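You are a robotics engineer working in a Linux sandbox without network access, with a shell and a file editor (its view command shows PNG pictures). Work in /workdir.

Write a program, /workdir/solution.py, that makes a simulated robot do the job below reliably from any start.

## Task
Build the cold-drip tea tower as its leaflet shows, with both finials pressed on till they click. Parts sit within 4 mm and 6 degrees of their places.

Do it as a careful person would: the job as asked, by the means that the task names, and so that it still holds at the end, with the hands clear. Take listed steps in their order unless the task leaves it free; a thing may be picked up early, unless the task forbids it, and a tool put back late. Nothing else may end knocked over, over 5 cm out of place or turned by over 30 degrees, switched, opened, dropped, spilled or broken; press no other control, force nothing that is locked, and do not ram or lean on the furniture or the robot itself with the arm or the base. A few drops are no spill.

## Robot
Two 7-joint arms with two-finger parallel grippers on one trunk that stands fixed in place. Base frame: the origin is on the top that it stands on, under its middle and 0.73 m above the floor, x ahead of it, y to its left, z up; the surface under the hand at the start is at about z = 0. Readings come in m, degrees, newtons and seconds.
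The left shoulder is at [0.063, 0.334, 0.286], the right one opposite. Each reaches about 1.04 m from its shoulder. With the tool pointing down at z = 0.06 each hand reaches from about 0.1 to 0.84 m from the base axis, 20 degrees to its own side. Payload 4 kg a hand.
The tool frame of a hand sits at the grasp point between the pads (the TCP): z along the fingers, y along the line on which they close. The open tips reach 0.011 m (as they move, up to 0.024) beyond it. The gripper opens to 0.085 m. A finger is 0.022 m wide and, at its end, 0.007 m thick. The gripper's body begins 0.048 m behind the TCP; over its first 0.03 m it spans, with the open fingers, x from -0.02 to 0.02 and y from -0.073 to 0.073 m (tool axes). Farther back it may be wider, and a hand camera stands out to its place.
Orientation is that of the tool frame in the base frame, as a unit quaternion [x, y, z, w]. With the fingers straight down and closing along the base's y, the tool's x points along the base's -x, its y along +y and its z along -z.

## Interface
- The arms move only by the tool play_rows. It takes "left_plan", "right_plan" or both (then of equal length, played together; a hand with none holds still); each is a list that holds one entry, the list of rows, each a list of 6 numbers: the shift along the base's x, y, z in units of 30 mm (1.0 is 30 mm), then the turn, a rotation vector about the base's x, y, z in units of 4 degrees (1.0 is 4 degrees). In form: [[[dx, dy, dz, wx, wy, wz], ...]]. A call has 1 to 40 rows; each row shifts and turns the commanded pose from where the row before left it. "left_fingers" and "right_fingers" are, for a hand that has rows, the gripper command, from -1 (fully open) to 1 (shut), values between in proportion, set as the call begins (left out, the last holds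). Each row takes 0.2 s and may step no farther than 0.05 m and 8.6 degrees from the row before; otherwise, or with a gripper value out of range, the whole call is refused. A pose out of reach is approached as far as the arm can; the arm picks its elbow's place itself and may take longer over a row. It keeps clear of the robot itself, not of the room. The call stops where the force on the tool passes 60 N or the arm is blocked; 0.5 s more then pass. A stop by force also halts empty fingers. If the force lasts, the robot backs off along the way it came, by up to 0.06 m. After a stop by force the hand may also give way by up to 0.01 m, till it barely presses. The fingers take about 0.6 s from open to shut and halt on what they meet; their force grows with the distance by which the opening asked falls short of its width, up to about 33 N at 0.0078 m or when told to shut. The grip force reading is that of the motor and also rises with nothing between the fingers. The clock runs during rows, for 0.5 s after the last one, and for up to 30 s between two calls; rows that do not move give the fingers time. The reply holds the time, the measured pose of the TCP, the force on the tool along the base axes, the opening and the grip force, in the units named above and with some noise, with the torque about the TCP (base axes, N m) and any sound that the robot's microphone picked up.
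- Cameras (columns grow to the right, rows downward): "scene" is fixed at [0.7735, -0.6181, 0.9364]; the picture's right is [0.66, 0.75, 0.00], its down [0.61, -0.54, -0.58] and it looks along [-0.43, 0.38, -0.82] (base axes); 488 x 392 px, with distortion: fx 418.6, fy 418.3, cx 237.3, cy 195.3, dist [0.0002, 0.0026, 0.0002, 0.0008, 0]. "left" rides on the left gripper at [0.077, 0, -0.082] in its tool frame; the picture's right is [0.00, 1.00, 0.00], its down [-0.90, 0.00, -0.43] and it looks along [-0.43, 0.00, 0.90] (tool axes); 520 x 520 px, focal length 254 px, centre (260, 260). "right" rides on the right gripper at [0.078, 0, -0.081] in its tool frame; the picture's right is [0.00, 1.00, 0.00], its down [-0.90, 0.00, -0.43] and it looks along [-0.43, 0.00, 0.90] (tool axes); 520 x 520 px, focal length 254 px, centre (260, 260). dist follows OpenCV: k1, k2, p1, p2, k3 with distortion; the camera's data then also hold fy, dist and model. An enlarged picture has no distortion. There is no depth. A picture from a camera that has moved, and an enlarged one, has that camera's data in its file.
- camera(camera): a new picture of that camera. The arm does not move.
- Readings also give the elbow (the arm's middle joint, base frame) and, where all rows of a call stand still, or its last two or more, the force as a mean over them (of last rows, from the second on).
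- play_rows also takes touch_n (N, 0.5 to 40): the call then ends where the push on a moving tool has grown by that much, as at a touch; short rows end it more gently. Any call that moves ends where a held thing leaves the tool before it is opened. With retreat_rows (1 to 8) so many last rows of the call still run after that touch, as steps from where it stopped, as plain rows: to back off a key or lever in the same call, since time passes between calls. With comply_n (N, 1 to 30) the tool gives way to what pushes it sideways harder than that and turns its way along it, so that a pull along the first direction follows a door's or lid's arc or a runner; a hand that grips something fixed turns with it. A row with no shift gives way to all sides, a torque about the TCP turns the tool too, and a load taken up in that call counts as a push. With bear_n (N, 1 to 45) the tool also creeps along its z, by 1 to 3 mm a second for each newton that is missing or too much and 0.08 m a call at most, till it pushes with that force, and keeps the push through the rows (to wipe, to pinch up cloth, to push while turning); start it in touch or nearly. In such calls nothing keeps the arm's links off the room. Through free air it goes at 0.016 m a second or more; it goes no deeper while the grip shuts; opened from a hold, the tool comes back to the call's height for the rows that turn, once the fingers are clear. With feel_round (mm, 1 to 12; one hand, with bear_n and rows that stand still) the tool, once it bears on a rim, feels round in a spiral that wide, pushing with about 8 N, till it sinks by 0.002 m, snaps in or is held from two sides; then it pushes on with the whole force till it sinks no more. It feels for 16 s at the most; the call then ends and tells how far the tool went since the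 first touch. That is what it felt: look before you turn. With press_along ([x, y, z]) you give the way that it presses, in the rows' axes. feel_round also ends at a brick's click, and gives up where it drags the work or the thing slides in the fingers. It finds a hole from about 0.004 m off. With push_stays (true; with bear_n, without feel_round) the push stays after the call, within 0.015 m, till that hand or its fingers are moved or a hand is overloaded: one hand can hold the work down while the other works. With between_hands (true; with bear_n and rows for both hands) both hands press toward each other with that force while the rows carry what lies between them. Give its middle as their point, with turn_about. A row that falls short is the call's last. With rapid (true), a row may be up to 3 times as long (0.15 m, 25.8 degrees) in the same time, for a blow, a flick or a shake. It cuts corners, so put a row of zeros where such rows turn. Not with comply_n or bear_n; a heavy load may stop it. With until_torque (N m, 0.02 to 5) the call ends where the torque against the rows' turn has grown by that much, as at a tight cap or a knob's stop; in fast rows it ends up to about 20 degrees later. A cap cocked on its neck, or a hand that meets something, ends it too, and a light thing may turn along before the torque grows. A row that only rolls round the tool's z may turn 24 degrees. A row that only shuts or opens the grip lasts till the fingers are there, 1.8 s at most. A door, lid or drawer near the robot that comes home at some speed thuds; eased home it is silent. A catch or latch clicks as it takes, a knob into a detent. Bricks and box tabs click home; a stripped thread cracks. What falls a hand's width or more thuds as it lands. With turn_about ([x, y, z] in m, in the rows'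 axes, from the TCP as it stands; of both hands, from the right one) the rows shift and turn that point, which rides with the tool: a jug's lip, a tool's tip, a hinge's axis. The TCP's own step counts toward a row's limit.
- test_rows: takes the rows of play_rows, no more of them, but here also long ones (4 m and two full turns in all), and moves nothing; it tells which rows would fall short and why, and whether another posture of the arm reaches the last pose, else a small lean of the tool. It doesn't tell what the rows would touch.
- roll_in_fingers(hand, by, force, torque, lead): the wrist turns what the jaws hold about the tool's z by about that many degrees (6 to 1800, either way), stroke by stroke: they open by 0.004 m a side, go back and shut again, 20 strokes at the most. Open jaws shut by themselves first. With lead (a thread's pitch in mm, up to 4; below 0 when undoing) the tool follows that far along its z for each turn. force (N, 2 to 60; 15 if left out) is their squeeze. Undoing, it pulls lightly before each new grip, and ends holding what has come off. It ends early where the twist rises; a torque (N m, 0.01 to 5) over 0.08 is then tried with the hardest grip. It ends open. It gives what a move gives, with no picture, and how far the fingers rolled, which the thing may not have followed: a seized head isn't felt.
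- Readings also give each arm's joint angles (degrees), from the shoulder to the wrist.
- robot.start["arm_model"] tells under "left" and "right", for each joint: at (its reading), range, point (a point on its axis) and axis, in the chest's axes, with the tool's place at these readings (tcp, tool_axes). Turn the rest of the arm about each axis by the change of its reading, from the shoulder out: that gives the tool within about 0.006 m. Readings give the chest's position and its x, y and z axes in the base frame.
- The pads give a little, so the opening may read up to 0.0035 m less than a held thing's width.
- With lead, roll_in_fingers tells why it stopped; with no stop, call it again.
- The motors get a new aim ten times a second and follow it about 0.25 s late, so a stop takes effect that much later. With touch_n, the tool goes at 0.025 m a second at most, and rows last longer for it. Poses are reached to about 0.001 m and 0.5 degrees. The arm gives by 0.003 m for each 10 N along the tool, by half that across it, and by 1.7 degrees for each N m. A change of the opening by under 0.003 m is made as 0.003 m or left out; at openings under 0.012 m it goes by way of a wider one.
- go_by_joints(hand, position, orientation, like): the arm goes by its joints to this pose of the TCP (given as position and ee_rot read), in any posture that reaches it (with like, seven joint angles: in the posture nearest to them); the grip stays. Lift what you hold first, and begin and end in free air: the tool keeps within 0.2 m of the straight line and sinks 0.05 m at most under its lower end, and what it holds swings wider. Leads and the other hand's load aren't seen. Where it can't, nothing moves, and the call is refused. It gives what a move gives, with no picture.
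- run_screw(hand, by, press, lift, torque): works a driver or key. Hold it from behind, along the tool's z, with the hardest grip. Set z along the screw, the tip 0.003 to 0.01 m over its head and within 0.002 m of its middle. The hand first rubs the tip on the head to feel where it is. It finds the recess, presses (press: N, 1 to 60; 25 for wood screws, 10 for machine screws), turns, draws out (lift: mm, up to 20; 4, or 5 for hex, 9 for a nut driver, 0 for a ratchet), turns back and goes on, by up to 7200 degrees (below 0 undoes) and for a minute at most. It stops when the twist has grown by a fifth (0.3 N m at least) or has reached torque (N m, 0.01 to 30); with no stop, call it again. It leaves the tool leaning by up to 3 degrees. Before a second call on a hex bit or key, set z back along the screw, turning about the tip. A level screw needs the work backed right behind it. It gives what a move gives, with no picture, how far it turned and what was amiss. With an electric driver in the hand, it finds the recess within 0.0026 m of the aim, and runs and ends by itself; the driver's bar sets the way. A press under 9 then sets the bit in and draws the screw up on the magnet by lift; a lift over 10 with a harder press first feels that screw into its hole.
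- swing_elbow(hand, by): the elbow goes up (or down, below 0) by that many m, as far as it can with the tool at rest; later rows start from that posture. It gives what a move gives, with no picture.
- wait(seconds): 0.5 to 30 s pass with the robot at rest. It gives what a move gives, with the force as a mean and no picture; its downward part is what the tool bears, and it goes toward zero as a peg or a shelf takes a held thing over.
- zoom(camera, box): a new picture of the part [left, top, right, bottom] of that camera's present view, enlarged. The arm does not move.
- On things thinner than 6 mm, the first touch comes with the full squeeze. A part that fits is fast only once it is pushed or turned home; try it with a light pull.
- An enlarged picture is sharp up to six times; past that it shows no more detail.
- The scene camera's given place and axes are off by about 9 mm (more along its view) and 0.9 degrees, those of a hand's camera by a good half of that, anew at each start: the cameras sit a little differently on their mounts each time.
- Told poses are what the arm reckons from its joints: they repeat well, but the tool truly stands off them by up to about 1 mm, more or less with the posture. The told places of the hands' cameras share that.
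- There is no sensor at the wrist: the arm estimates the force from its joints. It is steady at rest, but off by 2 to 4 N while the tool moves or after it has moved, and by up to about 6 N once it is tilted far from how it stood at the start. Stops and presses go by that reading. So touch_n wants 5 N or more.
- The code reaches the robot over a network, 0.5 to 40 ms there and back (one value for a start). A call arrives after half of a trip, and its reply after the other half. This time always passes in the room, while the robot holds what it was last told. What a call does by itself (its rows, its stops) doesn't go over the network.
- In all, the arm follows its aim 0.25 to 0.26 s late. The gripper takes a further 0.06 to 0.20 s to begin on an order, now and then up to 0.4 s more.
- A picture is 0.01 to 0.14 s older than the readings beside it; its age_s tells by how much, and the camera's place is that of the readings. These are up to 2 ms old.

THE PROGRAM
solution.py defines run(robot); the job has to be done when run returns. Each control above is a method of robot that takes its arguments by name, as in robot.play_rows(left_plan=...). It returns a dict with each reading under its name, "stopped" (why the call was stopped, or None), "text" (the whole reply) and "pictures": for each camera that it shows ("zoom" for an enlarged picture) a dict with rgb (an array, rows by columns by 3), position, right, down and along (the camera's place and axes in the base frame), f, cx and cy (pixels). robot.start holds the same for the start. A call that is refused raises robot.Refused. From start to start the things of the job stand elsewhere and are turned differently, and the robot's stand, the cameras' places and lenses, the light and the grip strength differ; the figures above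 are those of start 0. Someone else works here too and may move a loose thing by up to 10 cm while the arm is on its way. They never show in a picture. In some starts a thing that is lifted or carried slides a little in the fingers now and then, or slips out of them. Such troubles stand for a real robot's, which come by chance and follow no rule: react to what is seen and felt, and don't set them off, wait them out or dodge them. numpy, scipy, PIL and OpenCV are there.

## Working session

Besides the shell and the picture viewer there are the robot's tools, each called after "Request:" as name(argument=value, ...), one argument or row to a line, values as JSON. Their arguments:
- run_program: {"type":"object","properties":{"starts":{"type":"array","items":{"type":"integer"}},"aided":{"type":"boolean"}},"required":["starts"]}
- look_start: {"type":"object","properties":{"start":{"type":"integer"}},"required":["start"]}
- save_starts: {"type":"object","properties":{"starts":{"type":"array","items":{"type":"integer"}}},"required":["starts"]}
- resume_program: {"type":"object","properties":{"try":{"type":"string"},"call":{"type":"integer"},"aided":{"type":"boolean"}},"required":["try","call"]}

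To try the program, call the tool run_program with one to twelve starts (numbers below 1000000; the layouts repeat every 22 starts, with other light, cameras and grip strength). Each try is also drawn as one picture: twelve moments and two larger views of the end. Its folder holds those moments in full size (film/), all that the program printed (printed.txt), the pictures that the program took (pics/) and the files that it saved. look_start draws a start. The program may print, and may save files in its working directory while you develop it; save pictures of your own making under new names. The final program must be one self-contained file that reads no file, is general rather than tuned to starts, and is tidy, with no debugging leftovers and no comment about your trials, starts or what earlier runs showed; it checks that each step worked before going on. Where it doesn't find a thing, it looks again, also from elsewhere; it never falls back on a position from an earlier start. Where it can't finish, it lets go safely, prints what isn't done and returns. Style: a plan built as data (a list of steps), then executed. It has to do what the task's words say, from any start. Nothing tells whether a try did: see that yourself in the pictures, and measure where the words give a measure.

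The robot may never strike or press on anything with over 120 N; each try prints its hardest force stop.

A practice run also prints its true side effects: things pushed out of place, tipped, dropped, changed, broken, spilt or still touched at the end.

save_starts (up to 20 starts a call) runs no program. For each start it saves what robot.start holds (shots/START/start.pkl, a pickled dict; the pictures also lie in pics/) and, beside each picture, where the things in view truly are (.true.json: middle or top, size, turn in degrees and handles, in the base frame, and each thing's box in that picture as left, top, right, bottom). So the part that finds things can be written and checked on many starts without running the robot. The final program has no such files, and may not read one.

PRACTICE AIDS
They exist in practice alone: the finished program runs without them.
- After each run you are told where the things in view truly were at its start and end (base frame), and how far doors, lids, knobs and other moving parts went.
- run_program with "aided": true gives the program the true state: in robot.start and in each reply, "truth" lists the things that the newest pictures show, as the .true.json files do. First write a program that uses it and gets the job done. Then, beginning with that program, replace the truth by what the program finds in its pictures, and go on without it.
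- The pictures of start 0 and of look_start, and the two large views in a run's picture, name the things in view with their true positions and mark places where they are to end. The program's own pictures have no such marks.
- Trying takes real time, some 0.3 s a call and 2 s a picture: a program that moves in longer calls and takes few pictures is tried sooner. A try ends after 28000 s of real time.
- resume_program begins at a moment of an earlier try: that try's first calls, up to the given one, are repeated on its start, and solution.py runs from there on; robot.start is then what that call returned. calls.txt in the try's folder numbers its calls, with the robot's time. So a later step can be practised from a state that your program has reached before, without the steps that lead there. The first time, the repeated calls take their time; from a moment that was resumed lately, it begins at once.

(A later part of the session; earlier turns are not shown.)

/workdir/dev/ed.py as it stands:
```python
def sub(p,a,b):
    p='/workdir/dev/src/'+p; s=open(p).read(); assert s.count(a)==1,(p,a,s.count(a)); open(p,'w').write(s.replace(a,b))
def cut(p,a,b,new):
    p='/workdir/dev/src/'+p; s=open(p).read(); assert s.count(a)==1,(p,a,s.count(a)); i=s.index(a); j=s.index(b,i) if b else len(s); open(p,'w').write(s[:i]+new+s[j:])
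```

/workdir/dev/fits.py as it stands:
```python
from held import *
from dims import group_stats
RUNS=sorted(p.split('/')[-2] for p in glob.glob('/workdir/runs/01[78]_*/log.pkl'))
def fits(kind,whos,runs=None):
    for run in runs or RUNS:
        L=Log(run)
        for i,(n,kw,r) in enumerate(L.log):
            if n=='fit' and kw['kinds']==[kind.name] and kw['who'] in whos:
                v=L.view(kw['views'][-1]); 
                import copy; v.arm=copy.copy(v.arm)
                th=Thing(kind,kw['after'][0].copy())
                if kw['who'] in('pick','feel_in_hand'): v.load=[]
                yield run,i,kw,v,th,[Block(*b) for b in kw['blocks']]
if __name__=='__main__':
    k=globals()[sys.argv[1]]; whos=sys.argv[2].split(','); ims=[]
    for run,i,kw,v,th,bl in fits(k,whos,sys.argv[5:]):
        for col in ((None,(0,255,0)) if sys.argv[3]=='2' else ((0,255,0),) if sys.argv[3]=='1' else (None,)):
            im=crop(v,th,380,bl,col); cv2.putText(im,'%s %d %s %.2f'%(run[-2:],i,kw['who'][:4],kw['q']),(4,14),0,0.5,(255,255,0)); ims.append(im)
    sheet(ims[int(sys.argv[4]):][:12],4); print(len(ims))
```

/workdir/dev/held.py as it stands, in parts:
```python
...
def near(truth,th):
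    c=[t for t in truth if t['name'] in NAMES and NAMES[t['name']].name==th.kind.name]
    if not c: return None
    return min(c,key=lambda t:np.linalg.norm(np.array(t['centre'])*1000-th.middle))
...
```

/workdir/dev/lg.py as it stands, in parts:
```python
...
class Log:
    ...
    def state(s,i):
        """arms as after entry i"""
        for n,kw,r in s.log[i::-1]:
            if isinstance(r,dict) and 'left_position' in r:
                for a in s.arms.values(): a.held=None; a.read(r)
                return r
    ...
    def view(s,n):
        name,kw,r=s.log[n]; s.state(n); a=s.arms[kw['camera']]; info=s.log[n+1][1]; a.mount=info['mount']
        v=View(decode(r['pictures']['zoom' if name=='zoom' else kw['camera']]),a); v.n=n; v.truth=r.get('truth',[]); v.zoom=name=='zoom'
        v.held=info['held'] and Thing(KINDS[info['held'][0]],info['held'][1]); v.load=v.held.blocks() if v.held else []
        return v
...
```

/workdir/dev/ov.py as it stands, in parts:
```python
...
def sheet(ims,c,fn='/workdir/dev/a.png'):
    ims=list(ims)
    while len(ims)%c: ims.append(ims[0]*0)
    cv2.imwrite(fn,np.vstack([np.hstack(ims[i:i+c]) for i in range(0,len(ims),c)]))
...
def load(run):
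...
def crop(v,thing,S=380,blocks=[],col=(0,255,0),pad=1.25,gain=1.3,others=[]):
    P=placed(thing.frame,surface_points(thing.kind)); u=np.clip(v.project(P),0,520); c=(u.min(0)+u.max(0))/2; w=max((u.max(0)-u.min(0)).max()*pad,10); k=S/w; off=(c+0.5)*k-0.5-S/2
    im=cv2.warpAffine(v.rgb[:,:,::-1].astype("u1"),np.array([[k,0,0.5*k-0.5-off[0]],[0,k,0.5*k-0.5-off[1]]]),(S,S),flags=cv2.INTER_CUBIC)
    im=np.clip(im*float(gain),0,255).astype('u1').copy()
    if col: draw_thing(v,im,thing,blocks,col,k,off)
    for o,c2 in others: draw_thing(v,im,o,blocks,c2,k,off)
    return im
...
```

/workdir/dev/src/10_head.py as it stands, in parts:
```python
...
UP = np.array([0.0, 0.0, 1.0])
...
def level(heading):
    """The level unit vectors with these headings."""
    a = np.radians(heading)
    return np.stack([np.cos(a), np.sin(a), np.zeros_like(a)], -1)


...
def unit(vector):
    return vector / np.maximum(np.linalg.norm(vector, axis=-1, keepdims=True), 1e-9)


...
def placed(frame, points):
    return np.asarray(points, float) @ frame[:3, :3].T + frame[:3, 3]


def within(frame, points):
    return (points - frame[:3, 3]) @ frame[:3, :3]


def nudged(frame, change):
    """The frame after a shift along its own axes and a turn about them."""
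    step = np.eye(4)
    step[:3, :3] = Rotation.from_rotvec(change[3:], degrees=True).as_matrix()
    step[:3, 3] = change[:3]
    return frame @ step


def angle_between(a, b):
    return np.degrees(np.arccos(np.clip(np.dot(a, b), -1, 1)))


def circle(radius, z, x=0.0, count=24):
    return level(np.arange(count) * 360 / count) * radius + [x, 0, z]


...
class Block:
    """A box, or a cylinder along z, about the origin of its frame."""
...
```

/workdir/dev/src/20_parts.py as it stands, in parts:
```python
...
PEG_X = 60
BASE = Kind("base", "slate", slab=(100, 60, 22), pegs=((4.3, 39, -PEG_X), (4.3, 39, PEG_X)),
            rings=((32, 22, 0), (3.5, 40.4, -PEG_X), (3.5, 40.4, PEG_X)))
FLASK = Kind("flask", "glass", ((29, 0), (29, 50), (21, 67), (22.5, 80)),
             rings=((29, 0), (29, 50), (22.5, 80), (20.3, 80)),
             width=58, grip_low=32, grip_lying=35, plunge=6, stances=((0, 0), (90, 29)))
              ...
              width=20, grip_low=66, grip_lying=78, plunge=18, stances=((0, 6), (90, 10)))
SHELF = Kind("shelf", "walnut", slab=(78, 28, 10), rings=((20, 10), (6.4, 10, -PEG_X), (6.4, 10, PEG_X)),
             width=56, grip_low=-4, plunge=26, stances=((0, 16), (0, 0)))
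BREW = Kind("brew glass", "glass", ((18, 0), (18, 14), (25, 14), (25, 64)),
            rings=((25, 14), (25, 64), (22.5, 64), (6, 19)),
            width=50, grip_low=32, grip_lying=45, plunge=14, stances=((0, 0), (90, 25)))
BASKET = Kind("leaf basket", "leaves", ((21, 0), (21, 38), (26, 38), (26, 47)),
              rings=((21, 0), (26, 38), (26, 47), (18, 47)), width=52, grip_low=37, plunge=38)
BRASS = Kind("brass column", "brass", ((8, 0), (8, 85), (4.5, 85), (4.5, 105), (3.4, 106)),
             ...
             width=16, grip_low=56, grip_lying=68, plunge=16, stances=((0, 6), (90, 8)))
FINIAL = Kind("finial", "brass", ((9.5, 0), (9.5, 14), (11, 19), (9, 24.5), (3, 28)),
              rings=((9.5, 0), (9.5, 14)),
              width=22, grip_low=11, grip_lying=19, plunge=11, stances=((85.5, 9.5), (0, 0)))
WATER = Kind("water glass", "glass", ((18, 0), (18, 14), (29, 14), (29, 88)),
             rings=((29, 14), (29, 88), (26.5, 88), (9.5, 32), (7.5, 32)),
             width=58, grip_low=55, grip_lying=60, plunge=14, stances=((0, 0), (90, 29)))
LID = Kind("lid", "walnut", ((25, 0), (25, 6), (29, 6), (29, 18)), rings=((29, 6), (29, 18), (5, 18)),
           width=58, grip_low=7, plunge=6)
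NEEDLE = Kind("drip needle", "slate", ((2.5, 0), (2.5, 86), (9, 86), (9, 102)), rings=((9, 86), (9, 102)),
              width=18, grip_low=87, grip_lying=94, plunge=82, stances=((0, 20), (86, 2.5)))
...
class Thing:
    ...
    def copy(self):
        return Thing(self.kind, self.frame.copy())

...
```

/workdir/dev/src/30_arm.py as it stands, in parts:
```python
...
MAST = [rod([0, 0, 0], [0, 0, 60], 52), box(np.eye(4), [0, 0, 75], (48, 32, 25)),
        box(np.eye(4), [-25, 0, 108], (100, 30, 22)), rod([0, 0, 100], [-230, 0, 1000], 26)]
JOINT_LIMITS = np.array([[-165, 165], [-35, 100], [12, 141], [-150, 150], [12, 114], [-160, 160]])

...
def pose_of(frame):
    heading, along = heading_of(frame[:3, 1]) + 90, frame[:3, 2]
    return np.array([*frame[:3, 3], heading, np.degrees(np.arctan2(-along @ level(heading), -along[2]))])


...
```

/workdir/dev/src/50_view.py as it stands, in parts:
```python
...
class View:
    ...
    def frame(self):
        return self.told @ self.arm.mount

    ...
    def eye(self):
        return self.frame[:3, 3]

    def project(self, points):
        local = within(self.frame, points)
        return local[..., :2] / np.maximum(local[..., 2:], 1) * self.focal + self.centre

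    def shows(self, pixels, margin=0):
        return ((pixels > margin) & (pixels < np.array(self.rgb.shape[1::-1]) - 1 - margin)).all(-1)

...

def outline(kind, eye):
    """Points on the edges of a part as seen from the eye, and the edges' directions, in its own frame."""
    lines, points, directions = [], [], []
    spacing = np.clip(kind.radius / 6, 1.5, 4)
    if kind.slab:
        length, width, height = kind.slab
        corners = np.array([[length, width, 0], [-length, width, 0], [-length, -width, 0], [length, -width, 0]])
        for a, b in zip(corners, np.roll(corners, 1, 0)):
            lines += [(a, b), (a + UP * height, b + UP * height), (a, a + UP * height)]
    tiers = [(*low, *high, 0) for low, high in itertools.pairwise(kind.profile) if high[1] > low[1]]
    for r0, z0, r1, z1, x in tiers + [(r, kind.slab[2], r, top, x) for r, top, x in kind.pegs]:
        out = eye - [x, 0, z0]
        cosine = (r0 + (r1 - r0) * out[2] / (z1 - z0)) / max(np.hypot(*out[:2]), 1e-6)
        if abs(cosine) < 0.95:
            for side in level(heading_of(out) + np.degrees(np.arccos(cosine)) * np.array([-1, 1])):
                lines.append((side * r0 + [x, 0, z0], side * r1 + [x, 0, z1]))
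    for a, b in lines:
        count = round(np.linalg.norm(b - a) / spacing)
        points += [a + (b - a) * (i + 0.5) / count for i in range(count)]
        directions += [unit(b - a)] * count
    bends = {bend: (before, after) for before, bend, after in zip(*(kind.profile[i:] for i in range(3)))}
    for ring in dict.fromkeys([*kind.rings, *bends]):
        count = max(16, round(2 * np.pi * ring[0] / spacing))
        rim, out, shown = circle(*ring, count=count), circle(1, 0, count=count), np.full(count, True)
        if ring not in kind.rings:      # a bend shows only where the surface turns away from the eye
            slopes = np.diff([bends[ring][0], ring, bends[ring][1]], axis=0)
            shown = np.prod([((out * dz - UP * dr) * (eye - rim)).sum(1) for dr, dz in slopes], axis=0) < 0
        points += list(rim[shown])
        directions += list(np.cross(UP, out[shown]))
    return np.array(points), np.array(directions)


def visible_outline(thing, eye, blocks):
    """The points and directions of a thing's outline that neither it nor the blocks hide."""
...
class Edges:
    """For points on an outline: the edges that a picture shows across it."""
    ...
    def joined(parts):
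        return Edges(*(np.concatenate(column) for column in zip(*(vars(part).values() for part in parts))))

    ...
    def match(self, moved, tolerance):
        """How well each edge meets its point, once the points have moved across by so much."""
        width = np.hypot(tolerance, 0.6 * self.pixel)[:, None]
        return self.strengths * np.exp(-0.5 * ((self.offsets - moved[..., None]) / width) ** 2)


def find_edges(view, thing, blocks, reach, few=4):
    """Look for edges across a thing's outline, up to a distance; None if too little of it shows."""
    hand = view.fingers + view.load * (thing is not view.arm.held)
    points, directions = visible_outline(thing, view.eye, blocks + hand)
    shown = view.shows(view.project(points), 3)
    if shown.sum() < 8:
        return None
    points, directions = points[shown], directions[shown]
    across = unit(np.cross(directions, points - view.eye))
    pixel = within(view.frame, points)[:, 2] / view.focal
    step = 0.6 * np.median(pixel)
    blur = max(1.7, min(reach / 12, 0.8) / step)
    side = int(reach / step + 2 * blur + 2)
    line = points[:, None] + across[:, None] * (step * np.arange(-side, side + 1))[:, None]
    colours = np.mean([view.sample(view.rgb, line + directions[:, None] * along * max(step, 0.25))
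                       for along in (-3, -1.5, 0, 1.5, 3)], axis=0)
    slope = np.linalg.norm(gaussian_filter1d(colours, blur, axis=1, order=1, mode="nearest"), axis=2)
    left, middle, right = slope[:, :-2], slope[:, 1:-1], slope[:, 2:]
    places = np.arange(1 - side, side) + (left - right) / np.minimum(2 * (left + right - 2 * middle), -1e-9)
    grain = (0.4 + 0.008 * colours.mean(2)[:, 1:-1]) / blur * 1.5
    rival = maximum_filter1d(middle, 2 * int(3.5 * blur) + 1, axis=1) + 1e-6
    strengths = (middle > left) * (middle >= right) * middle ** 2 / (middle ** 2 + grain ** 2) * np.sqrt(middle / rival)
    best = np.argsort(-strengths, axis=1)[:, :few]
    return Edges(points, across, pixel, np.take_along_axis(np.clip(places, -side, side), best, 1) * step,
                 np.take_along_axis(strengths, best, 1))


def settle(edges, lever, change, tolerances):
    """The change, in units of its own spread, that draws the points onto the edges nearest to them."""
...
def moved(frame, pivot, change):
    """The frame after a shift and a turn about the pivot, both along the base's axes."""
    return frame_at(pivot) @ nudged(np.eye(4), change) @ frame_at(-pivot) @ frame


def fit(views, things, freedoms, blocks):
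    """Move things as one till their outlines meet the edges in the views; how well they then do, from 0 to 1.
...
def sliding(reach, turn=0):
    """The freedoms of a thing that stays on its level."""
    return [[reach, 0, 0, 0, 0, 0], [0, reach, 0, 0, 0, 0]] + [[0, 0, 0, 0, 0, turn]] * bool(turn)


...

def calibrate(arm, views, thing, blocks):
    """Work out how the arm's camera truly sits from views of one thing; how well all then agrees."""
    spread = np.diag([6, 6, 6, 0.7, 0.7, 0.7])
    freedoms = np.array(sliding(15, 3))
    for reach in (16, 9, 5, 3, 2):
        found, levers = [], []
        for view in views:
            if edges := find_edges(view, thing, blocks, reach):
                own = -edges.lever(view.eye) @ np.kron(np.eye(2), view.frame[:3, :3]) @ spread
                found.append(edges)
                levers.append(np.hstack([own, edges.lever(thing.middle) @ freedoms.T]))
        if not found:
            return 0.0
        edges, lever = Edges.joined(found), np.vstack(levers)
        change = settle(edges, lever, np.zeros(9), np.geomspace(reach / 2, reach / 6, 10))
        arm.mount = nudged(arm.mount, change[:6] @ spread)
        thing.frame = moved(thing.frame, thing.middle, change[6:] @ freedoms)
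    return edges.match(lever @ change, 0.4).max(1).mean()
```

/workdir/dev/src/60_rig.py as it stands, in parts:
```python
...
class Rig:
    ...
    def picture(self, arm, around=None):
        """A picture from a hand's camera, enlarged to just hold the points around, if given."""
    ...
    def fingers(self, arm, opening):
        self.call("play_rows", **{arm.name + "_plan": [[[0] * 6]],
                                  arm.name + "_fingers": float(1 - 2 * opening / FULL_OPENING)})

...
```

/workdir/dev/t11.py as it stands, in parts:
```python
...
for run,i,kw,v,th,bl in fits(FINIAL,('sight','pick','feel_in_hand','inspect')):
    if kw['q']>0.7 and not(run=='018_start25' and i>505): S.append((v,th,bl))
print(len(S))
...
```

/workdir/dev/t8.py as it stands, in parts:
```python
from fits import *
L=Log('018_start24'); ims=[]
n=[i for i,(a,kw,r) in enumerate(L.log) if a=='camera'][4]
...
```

View /workdir/dev/a.png

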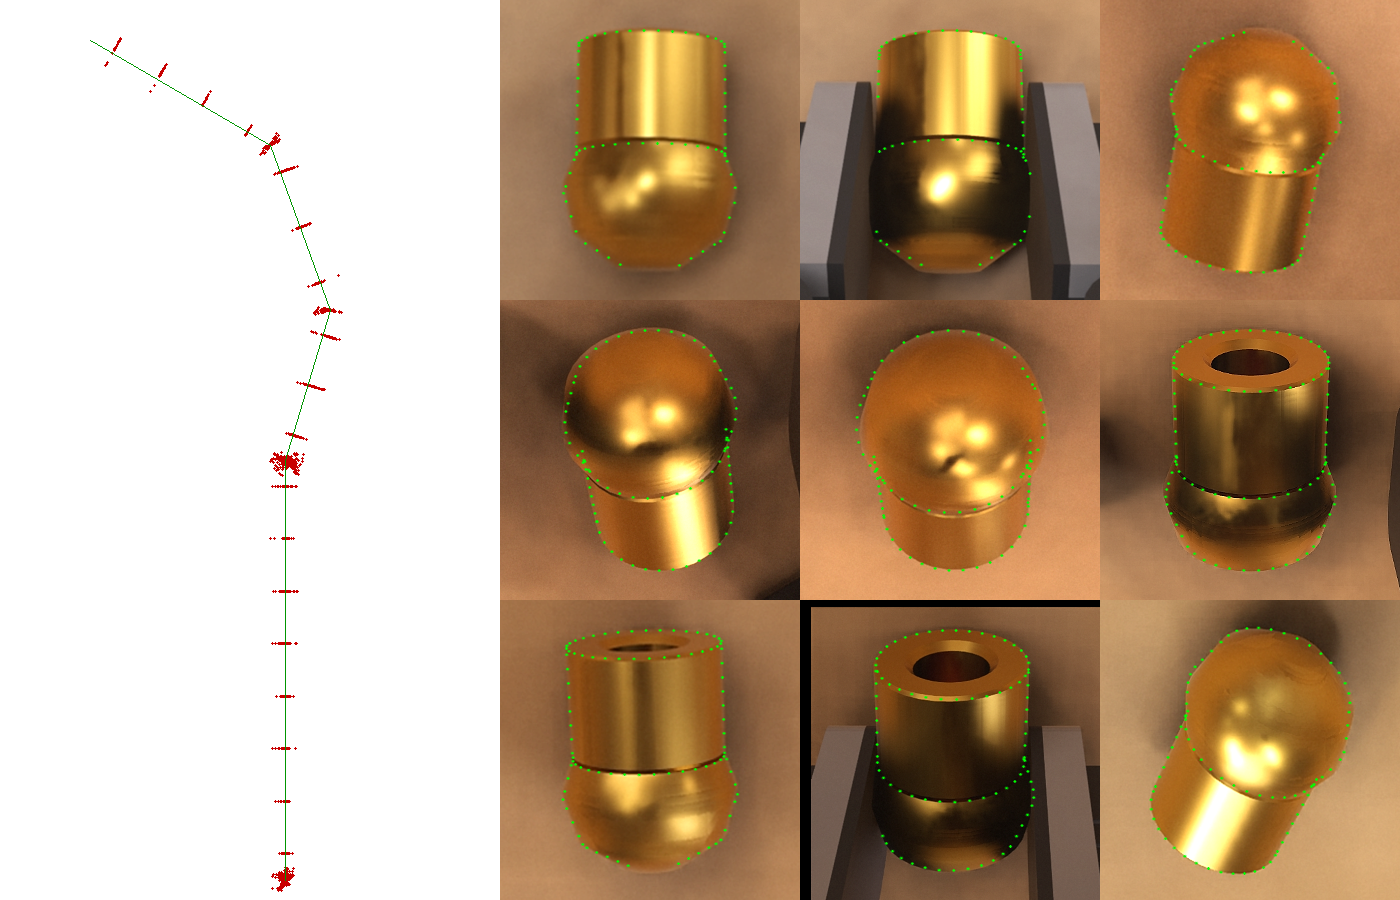

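```bash
cd /workdir/dev; python - <<'EOF'
from ed import *
p='20_parts.py'
sub(p,'''((29, 0), (29, 50), (21, 67), (22.5, 80)),
             rings=((29, 0), (29, 50), (22.5, 80), (20.3, 80)),''','''((29, 0), (29, 50), (20.5, 67), (23.1, 80)),
             rings=((29, 0), (23.1, 80), (21, 80)),''')
sub(p,'rings=((25, 14), (25, 64), (22.5, 64), (6, 19)),','rings=((18, 14), (25, 14), (25, 64), (22, 64), (22, 18), (6, 18), (2, 18)),')
sub(p,'rings=((29, 14), (29, 88), (26.5, 88), (9.5, 32), (7.5, 32)),','rings=((18, 14), (29, 14), (29, 88), (26, 88), (9.5, 32), (7.5, 32)),')
sub(p,'(9, 24.5), (3, 28)),','(9, 24.5), (3.8, 28), (0, 28)),')
sub(p,'(5, 18))','(5.5, 18))')
sub(p,'(18, 47)), width','(18.3, 47)), width')
sub(p,'rings=((20, 10), (6.4, 10, -PEG_X), (6.4, 10, PEG_X)),','rings=((20.4, 10), (6.5, 10, -PEG_X), (6.5, 10, PEG_X)),')
sub('50_view.py','''        if ring not in kind.rings:      # a bend shows only where the surface turns away from the eye
''','''        if ring not in kind.rings:      # a bend shows only where the surface turns from the eye
''')
EOF
cat > t12.py <<'EOF'
from fits import *
import copy
def pairs(runs=RUNS):
  for run in runs:
    L=Log(run); cur=None
    for i,(n,kw,r) in enumerate(L.log):
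        if n=='fit' and kw['who'] in('pick','feel_in_hand'):
            v=L.view(kw['views'][-1]); v.arm=copy.copy(v.arm); v.load=[]; k=KINDS[kw['kinds'][0]]
            if kw['who']=='pick':
                th=Thing(k,kw['before'][0].copy()); q=fit([v],[th],sliding(3,4 if k.slab or not th.upright else 0),[Block(*b) for b in kw['blocks']]); cur=(np.linalg.inv(v.tool)@th.frame,v,q,th)
            else:
                yield run,i,cur,v,Thing(k,v.tool@cur[0])
def terr(v,th):
    t=near(v.truth,th); return np.array(t['centre'])*1000-th.middle if t else np.full(3,np.nan)
if __name__=='__main__':
  for run,i,(grip,v0,q0,th0),v,th in pairs():
    x,y,z=v.tool[:3,:3].T; h=level(pose_of(v.tool)[3]); B=np.array([h,y,UP])
    e=terr(v,th); out=''
    def plane(v,th):
        x,y,z=v.tool[:3,:3].T; a=th.copy(); q=fit([v],[a],np.vstack([np.hstack([[7*x,0.7*y,7*z],np.zeros((3,3))]),[0,0,0,*2*y]]),[]); return a,q
    a=th.copy(); a.frame[2,3]-=6; q=fit([v],[a],[[0,0,9,0,0,0],[*0.5*h,0,0,0],[*0.5*y,0,0,0]],[])
    out+=' 1d q%.2f %s'%(q,(B@(a.middle-th.middle)).round(1))
    a0,_=plane(v0,th0); a,q=plane(v,th)
    d=v.tool[:3,:3]@(within(v.tool,a.middle)-within(v0.tool,a0.middle))
    out+=' | plane q%.2f %s diff %s rot %.1f'%(q,(B@(a.middle-th.middle)).round(1),(B@d).round(1),angle_between(a.axis,th.axis))
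    if abs(e[2])>1.5 or np.abs(d).max()>1.5 or th.kind in(FINIAL,FLASK,NEEDLE) : print(run[-2:],i,th.kind.name[:6],'t%.0f'%pose_of(v.tool)[4],'q0 %.2f'%q0,'true',(B@e).round(1),out)
EOF
python t12.py | sed 's/  */ /g;s/\[ /[/g;s/ \]/]/g'
```

```text
23 164 flask t0 q0 0.64 true [0.6 1.3 -0.1] 1d q0.68 [1. -0. 0.9] | plane q0.73 [1.4 -0.1 1.8] diff [0.7 -0.1 -0.1] rot 0.4
23 249 walnut t-0 q0 0.80 true [0. -0.4 0.4] 1d q0.89 [0.6 -1.7 1.4] | plane q0.90 [-0.2 -1.7 -0.] diff [-0.7 -1.7 -0.7] rot 0.5
23 550 finial t44 q0 0.80 true [0.8 0.5 1.] 1d q0.81 [-0.1 0.2 2.1] | plane q0.83 [-0.4 0.2 2.1] diff [-1.2 0.2 1.8] rot 1.4
23 646 finial t-55 q0 0.58 true [-0.7 -1.1 4.] 1d q0.60 [0.5 -1.4 1.4] | plane q0.66 [-2.4 0.1 1.9] diff [0.3 2.8 -7.8] rot 1.0
22 130 flask t31 q0 0.48 true [0.8 0.2 -0.6] 1d q0.42 [-0.6 0.1 -3.1] | plane q0.59 [-1. 0.2 0.8] diff [0.2 -0. 2.1] rot 2.5
22 388 brass t-1 q0 0.75 true [1.3 0.5 -0.1] 1d q0.85 [1.8 -0. 2.1] | plane q0.85 [1.6 -0. 1.8] diff [-2.1 -0.3 -5.3] rot 0.2
22 430 brass t-0 q0 0.84 true [1.5 1.5 0.] 1d q0.88 [1.6 -0.1 1.5] | plane q0.90 [1. -0. 0.6] diff [0.5 0. -1.6] rot 0.5
22 543 finial t86 q0 0.79 true [1. -0.1 0.] 1d q0.81 [-1. -0.3 0.3] | plane q0.84 [0.6 -0.4 -0.2] diff [-0.8 -0.3 0.5] rot 1.5
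22 599 finial t86 q0 0.81 true [-0.1 0.8 -2.7] 1d q0.80 [-0.3 -0.5 -2.] | plane q0.67 [3.7 -0.3 3.3] diff [3.1 -0.4 3.7] rot 2.1
22 734 drip n t-15 q0 0.56 true [1.9 -0.2 0.4] 1d q0.75 [-0.4 0.1 -2.4] | plane q0.74 [1.3 0.2 -4.7] diff [0.6 0.7 -0.1] rot 4.1
24 130 flask t30 q0 0.62 true [6.4 2. -0.1] 1d q0.60 [-1.3 0.1 -1.5] | plane q0.74 [7.3 0.2 2.8] diff [7.8 0.1 2.9] rot 1.0
24 173 walnut t0 q0 0.82 true [0.3 -1.3 -6.7] 1d q0.88 [1.5 0.3 -5.7] | plane q0.91 [-0.1 0.3 -7.2] diff [-0. 0.3 -8.7] rot 1.2
24 194 walnut t0 q0 0.82 true [0.4 -0.9 -5.6] 1d q0.66 [0.2 1. -5.3] | plane q0.69 [1.8 1.1 -3.3] diff [1.9 1.1 -4.7] rot 1.4
24 215 walnut t0 q0 0.82 true [0.8 -0.6 -3.4] 1d q0.82 [-0.7 0.8 -4.2] | plane q0.83 [-0.1 0.9 -3.4] diff [-0. 0.8 -4.9] rot 0.4
24 258 walnut t0 q0 0.64 true [1. -0.7 -0.5] 1d q0.63 [1.2 0. 0.6] | plane q0.66 [-0.3 -0.1 -1.] diff [3.6 -0.6 2.5] rot 1.1
24 431 brass t0 q0 0.73 true [1.2 -1.7 -0.8] 1d q0.76 [0.8 -0.3 -0.2] | plane q0.71 [-2.6 -0. -4.8] diff [-1.6 0. -6.] rot 1.5
24 473 brass t0 q0 0.76 true [1.4 -1.8 -0.2] 1d q0.74 [0.6 -0.7 -0.4] | plane q0.76 [-1.2 -0.7 -1.9] diff [-0.3 -0.6 -3.] rot 1.5
24 516 shelf t-0 q0 0.76 true [-0.9 -1. -4.5] 1d q0.78 [-0.6 0.7 -3.4] | plane q0.78 [-0.6 0.7 -3.4] diff [-0.8 0.7 -3.6] rot 0.1
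24 537 shelf t-0 q0 0.76 true [-0.6 -2. -3.9] 1d q0.78 [0. 0.2 -2.7] | plane q0.79 [-0. 0.2 -3.] diff [-0.2 0.1 -3.1] rot 0.3
24 558 shelf t-0 q0 0.76 true [-0.7 -1.5 -3.6] 1d q0.76 [-0. 0.4 -2.8] | plane q0.78 [-0. 0.2 -3.2] diff [-0.2 0.2 -3.3] rot 0.4
24 579 shelf t0 q0 0.76 true [-0.4 -1.6 -4.] 1d q0.76 [-0.3 0.4 -3.] | plane q0.80 [-0.3 0.3 -3.5] diff [-0.5 0.3 -3.6] rot 0.5
24 600 shelf t-0 q0 0.76 true [-0.6 -1.5 -3.9] 1d q0.76 [-0.3 0.5 -2.9] | plane q0.77 [-0.3 0.4 -3.1] diff [-0.5 0.4 -3.3] rot 0.3
24 621 shelf t0 q0 0.76 true [-0.6 -2. -4.3] 1d q0.77 [-0.2 0. -2.8] | plane q0.79 [0. -0.1 -3.1] diff [-0.2 -0.1 -3.2] rot 0.4
25 129 flask t-0 q0 0.59 true [1.6 1.5 -0.5] 1d q0.66 [-0.9 0.6 1.3] | plane q0.66 [-0.6 0.5 1.7] diff [-1.8 0.5 -0.2] rot 0.0
25 214 walnut t-1 q0 0.63 true [1.2 -1. 0.8] 1d q0.64 [1.4 -0.4 2.6] | plane q0.65 [1. -0.4 2.2] diff [-1.2 -0.4 -3.8] rot 0.6
25 300 brew g t15 q0 0.67 true [-0.6 0.2 -2.] 1d q0.70 [0.6 0. -1.4] | plane q0.70 [0.8 0. -1.3] diff [0.1 0.1 -2.] rot 0.1
25 385 brass t16 q0 0.82 true [0.5 0. -0.7] 1d q0.91 [0.7 -0.2 0.8] | plane q0.91 [0.4 -0.2 0.6] diff [-2.5 -0.3 -1.2] rot 0.3
25 427 brass t-0 q0 0.80 true [2.2 -0.3 0.5] 1d q0.88 [2.3 -0.3 2.] | plane q0.88 [1.9 -0.3 2.3] diff [-0. -0.3 -1.6] rot 0.6
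25 528 finial t-55 q0 0.61 true [-0.7 0.4 1.1] 1d q0.59 [-1.4 -1.1 -12.] | plane q0.62 [-3.8 1.7 0.] diff [-3. 1.8 -11.8] rot 3.0
26 123 flask t0 q0 0.58 true [2.3 0.1 -5.4] 1d q0.68 [0.5 -0.2 -4.1] | plane q0.71 [0.2 -0.1 -4.2] diff [-0.6 0.2 -5.6] rot 0.4
26 144 flask t0 q0 0.58 true [1.9 0.1 -6.] 1d q0.68 [0.8 -0. -4.5] | plane q0.69 [0.7 -0. -4.4] diff [-0.1 0.2 -5.8] rot 0.2
26 165 flask t0 q0 0.58 true [1.6 0.4 -13.1] 1d q0.71 [0.6 -0.3 -11.9] | plane q0.54 [2.8 0.3 -9.4] diff [1.9 0.6 -10.8] rot 0.0
26 186 flask t0 q0 0.58 true [1.6 0.2 -12.5] 1d q0.68 [0.6 0. -11.5] | plane q0.56 [2.4 0.5 -8.7] diff [1.6 0.7 -10.1] rot 0.6
26 207 flask t0 q0 0.58 true [1.5 0.3 -12.3] 1d q0.70 [0.7 -0.2 -11.2] | plane q0.71 [0.4 -0.1 -11.3] diff [-0.4 0.2 -12.8] rot 0.4
26 228 flask t0 q0 0.58 true [2. 0.3 -12.9] 1d q0.70 [0.7 -0.2 -11.6] | plane q0.72 [0.8 -0.3 -11.3] diff [-0. 0. -12.8] rot 0.3
27 130 flask t0 q0 0.59 true [1.2 -0.2 -0.5] 1d q0.66 [0.2 0.6 0.6] | plane q0.72 [0.8 0.3 1.4] diff [0. 0.4 -0.1] rot 0.6
27 173 walnut t0 q0 0.70 true [1.7 1.4 0.6] 1d q0.70 [-0.5 1.4 1.4] | plane q0.72 [-1. 1.3 0.8] diff [-3.2 1.3 0.7] rot 0.3
27 216 walnut t15 q0 0.77 true [3. 0.4 0.] 1d q0.85 [1.3 0.5 1.] | plane q0.88 [0.1 0.5 -0.] diff [2.6 0.7 1.] rot 0.9
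27 344 leaf b t-0 q0 0.80 true [0.7 -1. 0.7] 1d q0.76 [-1.7 -0.8 -0.1] | plane q0.81 [-2.8 -0.8 -0.7] diff [-2. -0.8 -0.2] rot 1.6
28 129 flask t15 q0 0.61 true [3.3 1.8 -0.1] 1d q0.59 [0.9 0.4 -0.5] | plane q0.71 [4. 1.4 0.8] diff [-0.4 0.3 -1.6] rot 0.6
```

```bash
cd /workdir/dev; cat > t13.py <<'EOF'
from t12 import *
ims=[]
for run,i,(grip,v0,q0,th0),v,th in pairs(['018_start22','018_start24','018_start25','018_start28']):
    if (run[-2:],i) in (('22',388),('25',427),('24',258),('24',130),('28',129),('22',130)):
        for vv,t in ((v0,th0),(v,th)):
            im=crop(vv,t,390,[],pad=1.05); cv2.putText(im,'%s %d'%(run[-2:],i),(4,14),0,0.5,(255,255,0)); ims.append(im)
sheet(ims,4)
EOF
python t13.py
```

```text
(no output)
```

View /workdir/dev/a.png

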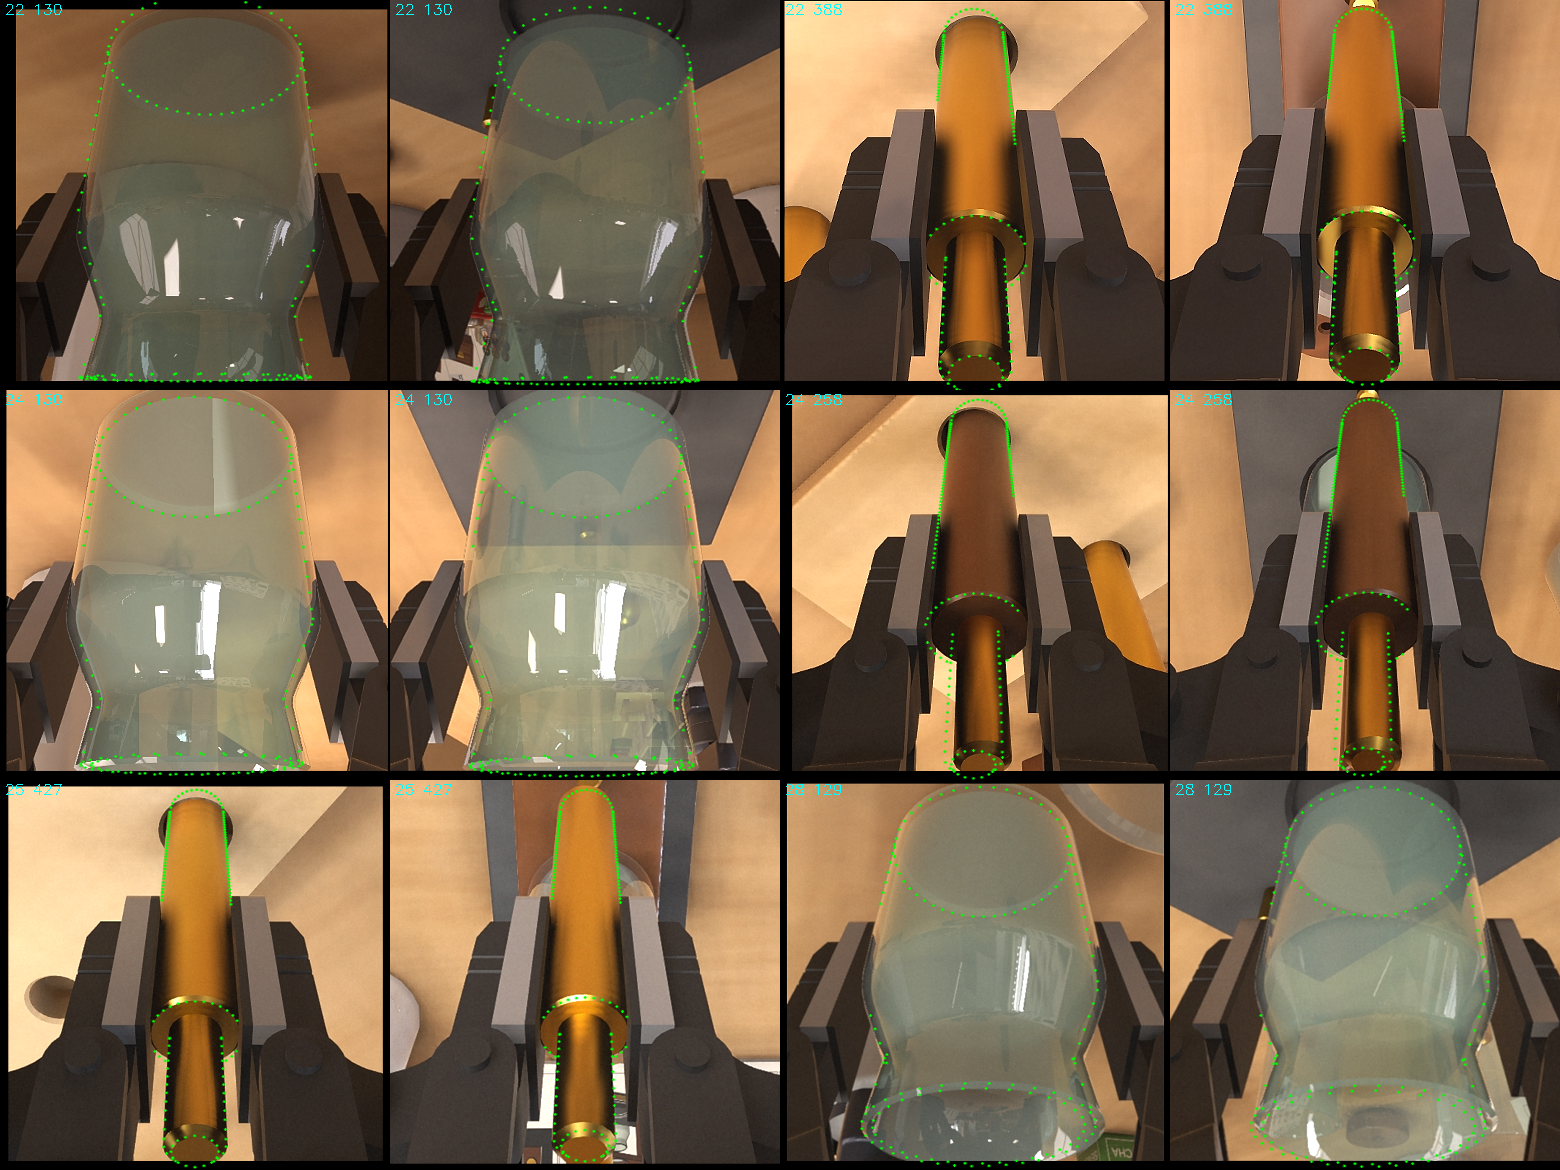

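```bash
cd /workdir/dev; cat > t14.py <<'EOF'
from fits import *
ims=[]
for run in ('018_start22','018_start25','018_start27'):
    L=Log(run)
    N=[i for i,(a,kw,r) in enumerate(L.log) if a=='camera' and kw['camera']=='right']
    V=[L.view(n) for n in N]
    for rgb in (V[2].rgb,np.median([v.rgb for v in V],0)):
        im=np.clip(rgb[290:450,70:200,::-1]*1.8,0,255).astype('u1'); ims.append(cv2.resize(im,None,fx=4,fy=4,interpolation=cv2.INTER_CUBIC))
    print([round(L.state(n)['right_opening']*1000,2) for n in N])
sheet(ims[::2]+ims[1::2],3)
EOF
python t14.py
```

```text
[85.2, 85.2, 85.2, 85.2, 85.2, 85.2, 85.2, 85.2, 85.2, 85.2, 85.2]
[85.3, 85.3, 85.3, 85.3, 85.3, 85.3, 85.3, 85.3, 85.3, 85.3, 85.3]
[85.1, 85.1, 85.1, 85.1, 85.1, 85.1, 85.1, 85.1, 85.1, 85.1, 85.1]
```

View /workdir/dev/a.png

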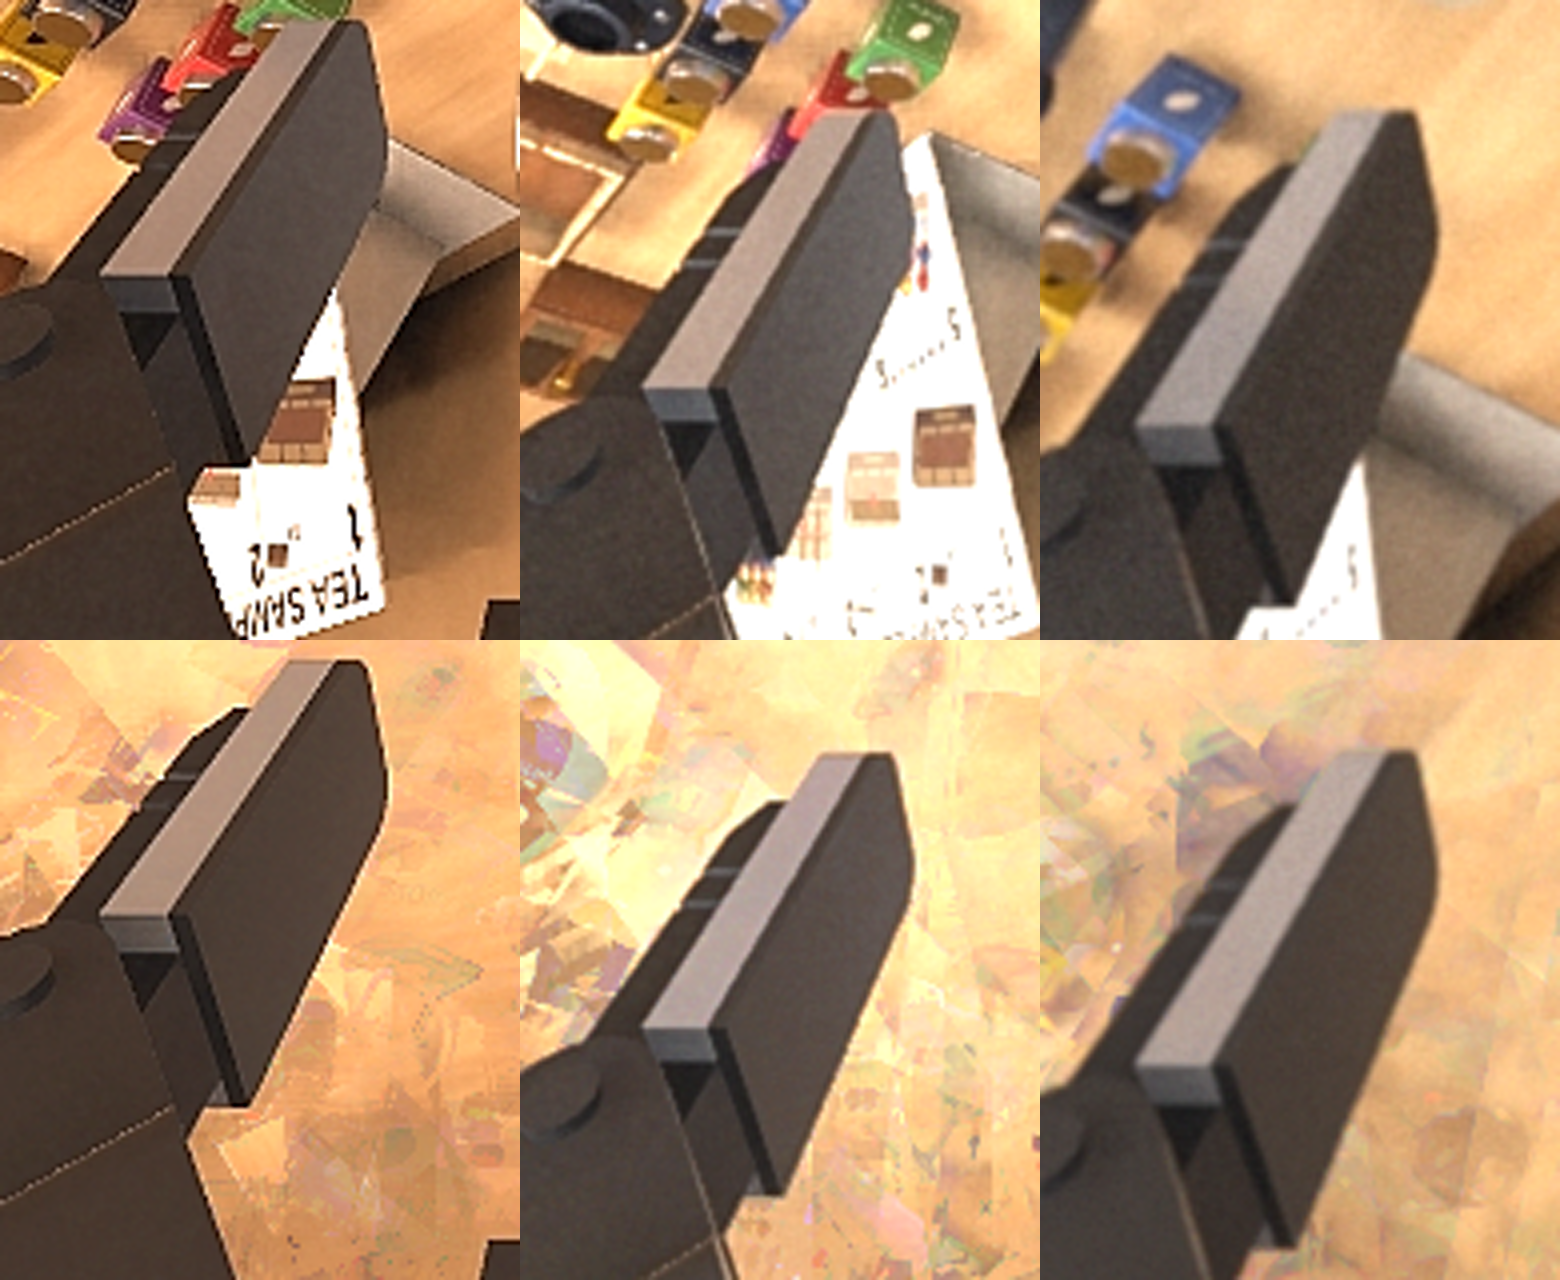

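```bash
cd /workdir/dev; python - <<'EOF'
from ed import *
p='50_view.py'
sub(p,'''    for a, b in lines:
        count = round(np.linalg.norm(b - a) / spacing)
        points += [a + (b - a) * (i + 0.5) / count for i in range(count)]
        directions += [unit(b - a)] * count
''','''    points, directions = dotted(lines, spacing)
''')
sub(p,"    lines, points, directions = [], [], []\n    spacing = np.clip(kind.radius / 6, 1.5, 4)","    lines, spacing = [], np.clip(kind.radius / 6, 1.5, 4)")
sub(p,'''def outline(kind, eye):''','''def dotted(lines, spacing):
    """Points along straight lines, and the lines' directions at them."""
    points, directions = [], []
    for a, b in lines:
        count = round(np.linalg.norm(b - a) / spacing)
        points += [a + (b - a) * (i + 0.5) / count for i in range(count)]
        directions += [unit(b - a)] * count
    return points, directions


def outline(kind, eye):''')
sub(p,'''def find_edges(view, thing, blocks, reach, few=4):
    """Look for edges across a thing's outline, up to a distance; None if too little of it shows."""
    hand = view.fingers + view.load * (thing is not view.arm.held)
    points, directions = visible_outline(thing, view.eye, blocks + hand)
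    shown''','''def find_edges(view, thing, blocks, reach):
    """Look for edges across as much of a thing's outline as shows."""
    hand = view.fingers + view.load * (thing is not view.arm.held)
    return edges_across(view, *visible_outline(thing, view.eye, blocks + hand), reach)


def pad_edges(view, reach):
    """Look for edges across the outline of the open fingers' pads."""
    lines = [placed(view.tool, np.multiply(line, [1, side, 1])) for line in PAD_LINES for side in (-1, 1)]
    return edges_across(view, *map(np.array, dotted(lines, 1.5)), reach)


def edges_across(view, points, directions, reach, few=4):
    """The edges across an outline, up to a distance; None if too little of it is in the picture."""
    shown''')
cut(p,'def calibrate(',None,'''def calibrate(arm, views, thing, blocks):
    """Work out how the arm's camera truly sits from views of one thing and of the open fingers.

    Returns how well all then agrees, from 0 to 1.
    """
    spread = np.diag([6, 6, 6, 0.7, 0.7, 0.7])
    freedoms = np.array(sliding(15, 3))
    for reach, with_pads in ((16, False), (9, False), (5, False), (3, False), (5, True), (3, True), (2, True)):
        found, levers = [], []
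        for view in views:
            seen = [(find_edges(view, thing, blocks, reach), 1), (with_pads and pad_edges(view, reach), 0)]
            for edges, loose in seen:
                if edges:
                    own = -edges.lever(view.eye) @ np.kron(np.eye(2), view.frame[:3, :3]) @ spread
                    found.append(edges)
                    levers.append(np.hstack([own, edges.lever(thing.middle) @ freedoms.T * loose]))
        if not found:
            return 0.0
        edges, lever = Edges.joined(found), np.vstack(levers)
        change = settle(edges, lever, np.zeros(9), np.geomspace(reach / 2, reach / 6, 10))
        arm.mount = nudged(arm.mount, change[:6] @ spread)
        thing.frame = moved(thing.frame, thing.middle, change[6:] @ freedoms)
    return edges.match(lever @ change, 0.4).max(1).mean()
''')
sub('30_arm.py','''JOINT_LIMITS =''','''# The edges of an open finger's pad that the hand's camera sees, in the tool frame.
PAD_LINES = (((11, 50, -25), (11, 50, 6)), ((11, 43.8, -25), (11, 43.8, 6)), ((11, 44, -26.5), (11, 50, -26.5)),
             ((-11, 42.5, -24), (-11, 42.5, 5)), ((-6, 42.5, 11), (6, 42.5, 11)), ((9, 43.5, 11), (9, 49.5, 11)))
JOINT_LIMITS =''')
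EOF
cat > cal.py <<'EOF'
from fits import *
import copy, layouts
def cams():
    for s in range(22,33):
        st,arms,views,things,T=load(f'015_start{s}')
        tb=[t for t in things if t.kind is BASE][0]
        for h,a in arms.items():
            yield f'{s}{h[0]}',a,[v for v in views if v.arm is a and (v.phase=='survey' or v.zoom)],tb
if __name__=='__main__':
    out={}
    pe=layouts.pad_edges; layouts.pad_edges=lambda v,r:None
    for name,a,vs,tb in cams():
        b=Thing(BASE,nudged(tb.frame,np.array([4,-4,0,0,0,2.]))); q=calibrate(a,vs,b,MAST)
        wide=[v for v in vs if not v.zoom]; m=np.median([v.rgb for v in wide],0).astype('u1'); v=wide[0]
        out[name]=dict(mount=a.mount,rgb=m,told=np.linalg.inv(v.tool)@v.told,f=v.focal,c=v.centre,base=b.frame,tb=tb.frame)
        print(name,round(q,2),vec(a.mount),vec(np.linalg.inv(tb.frame)@b.frame)[[0,1,5]],len(wide))
    pickle.dump(out,open('cal0.pkl','wb'))
EOF
time python cal.py
```

```text
22l 0.77 [ 5.89 -3.97 -0.63 -0.21  0.17 -0.15] [1.05 0.28 0.01] 3
22r 0.69 [ 0.18  8.32  1.41  0.05  0.38 -0.6 ] [ 0.34 -1.37  0.21] 5
23l 0.75 [ -0.3    5.31 -10.62   0.19  -0.28   0.01] [ 1.2   1.51 -0.51] 4
23r 0.76 [ 0.13 -2.63 13.25 -0.04 -0.27 -0.09] [ 0.75 -0.81 -0.47] 4
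24l 0.77 [ 0.04 -4.16 -3.57  0.11  0.65 -0.04] [-0.47  1.07 -0.08] 4
24r 0.76 [ 1.64  1.12 -3.53 -0.81  0.27  0.25] [ 0.35 -0.98 -0.14] 4
25l 0.8 [-4.24 -7.55  5.56  0.29  0.31 -0.1 ] [-1.57 -0.38 -0.27] 3
25r 0.75 [ 0.89 -3.43 -3.21  0.06  0.01 -0.09] [-0.02 -0.03 -0.32] 5
26l 0.77 [ 2.28  1.05 11.15  0.07 -0.25 -0.44] [1.27 0.95 0.18] 3
26r 0.76 [-3.72  1.74 -0.82  0.    0.06 -0.55] [ 0.54 -0.55  0.1 ] 5
27l 0.77 [ -2.07  -0.49 -11.98  -0.21  -0.61   0.25] [ 1.54 -0.91  0.09] 4
27r 0.74 [-4.16 -3.4   5.89 -0.52  0.28 -0.03] [-0.78 -0.3  -0.06] 4
28l 0.81 [  0.69   2.94 -11.04   0.4    0.44  -0.21] [-0.32  2.13 -0.15] 4
28r 0.76 [ 0.15 -2.44 -3.43  0.1   0.68 -0.02] [-0.26 -0.75 -0.02] 4
29l 0.76 [-2.36 -1.32  4.28 -0.1   0.2   0.18] [ 1.33 -1.45  0.  ] 3
29r 0.81 [ 2.15 -5.35 -0.63  0.57  0.18 -0.42] [0.47 0.42 0.21] 5
30l 0.77 [ 4.74 -1.97 -6.19  0.1  -0.83  0.1 ] [ 0.67  0.93 -0.24] 4
30r 0.77 [  0.25   0.98 -11.45  -0.29  -0.11  -0.59] [-1.35 -0.56 -0.26] 4
31l 0.76 [ 7.51  0.77  3.72 -0.15  0.41 -0.23] [2.1  0.72 0.04] 3
31r 0.79 [ 1.12 -0.   -2.05 -0.17  0.5  -0.28] [ 0.74 -1.05  0.  ] 5
32l 0.63 [-0.55  8.35 -3.07 -0.28  0.4   0.1 ] [ 1.09 -1.78  0.51] 3
32r 0.78 [-2.05  3.66  4.59 -0.04  0.68 -0.1 ] [-0.12  0.99  0.16] 5
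real	0m15.650s
user	0m15.527s
sys	0m0.262s
```

```bash
cd /workdir/dev; cat > cal2.py <<'EOF'
from cal import *
C=pickle.load(open('cal0.pkl','rb'))
class V(View):
    def __init__(s,c):
        s.rgb=c['rgb'].astype('f4'); s.focal=c['f']; s.centre=c['c']; s.told=c['told']; s.tool=np.eye(4); s.arm=type('A',(),{})(); s.arm.mount=c['mount'].copy()
def draw(v,lines,k=4):
    im=cv2.resize(np.clip(v.rgb[280:460,50:210,::-1]*1.8,0,255).astype('u1'),None,fx=k*0.6,fy=k*0.6,interpolation=cv2.INTER_CUBIC)
    for p in dotted([np.array(l,float)*[1,-1,1] for l in lines],1.5)[0]:
        u=(v.project(p)-[50,280]+0.5)*k*0.6-0.5; cv2.circle(im,tuple((u*16).astype(int).tolist()),14,(0,255,0),-1,cv2.LINE_AA,4)
    return im
if __name__=='__main__':
    sheet([draw(V(c),PAD_LINES) for c in list(C.values())[:12]],4)
EOF
python cal2.py
```

```text
(no output)
```

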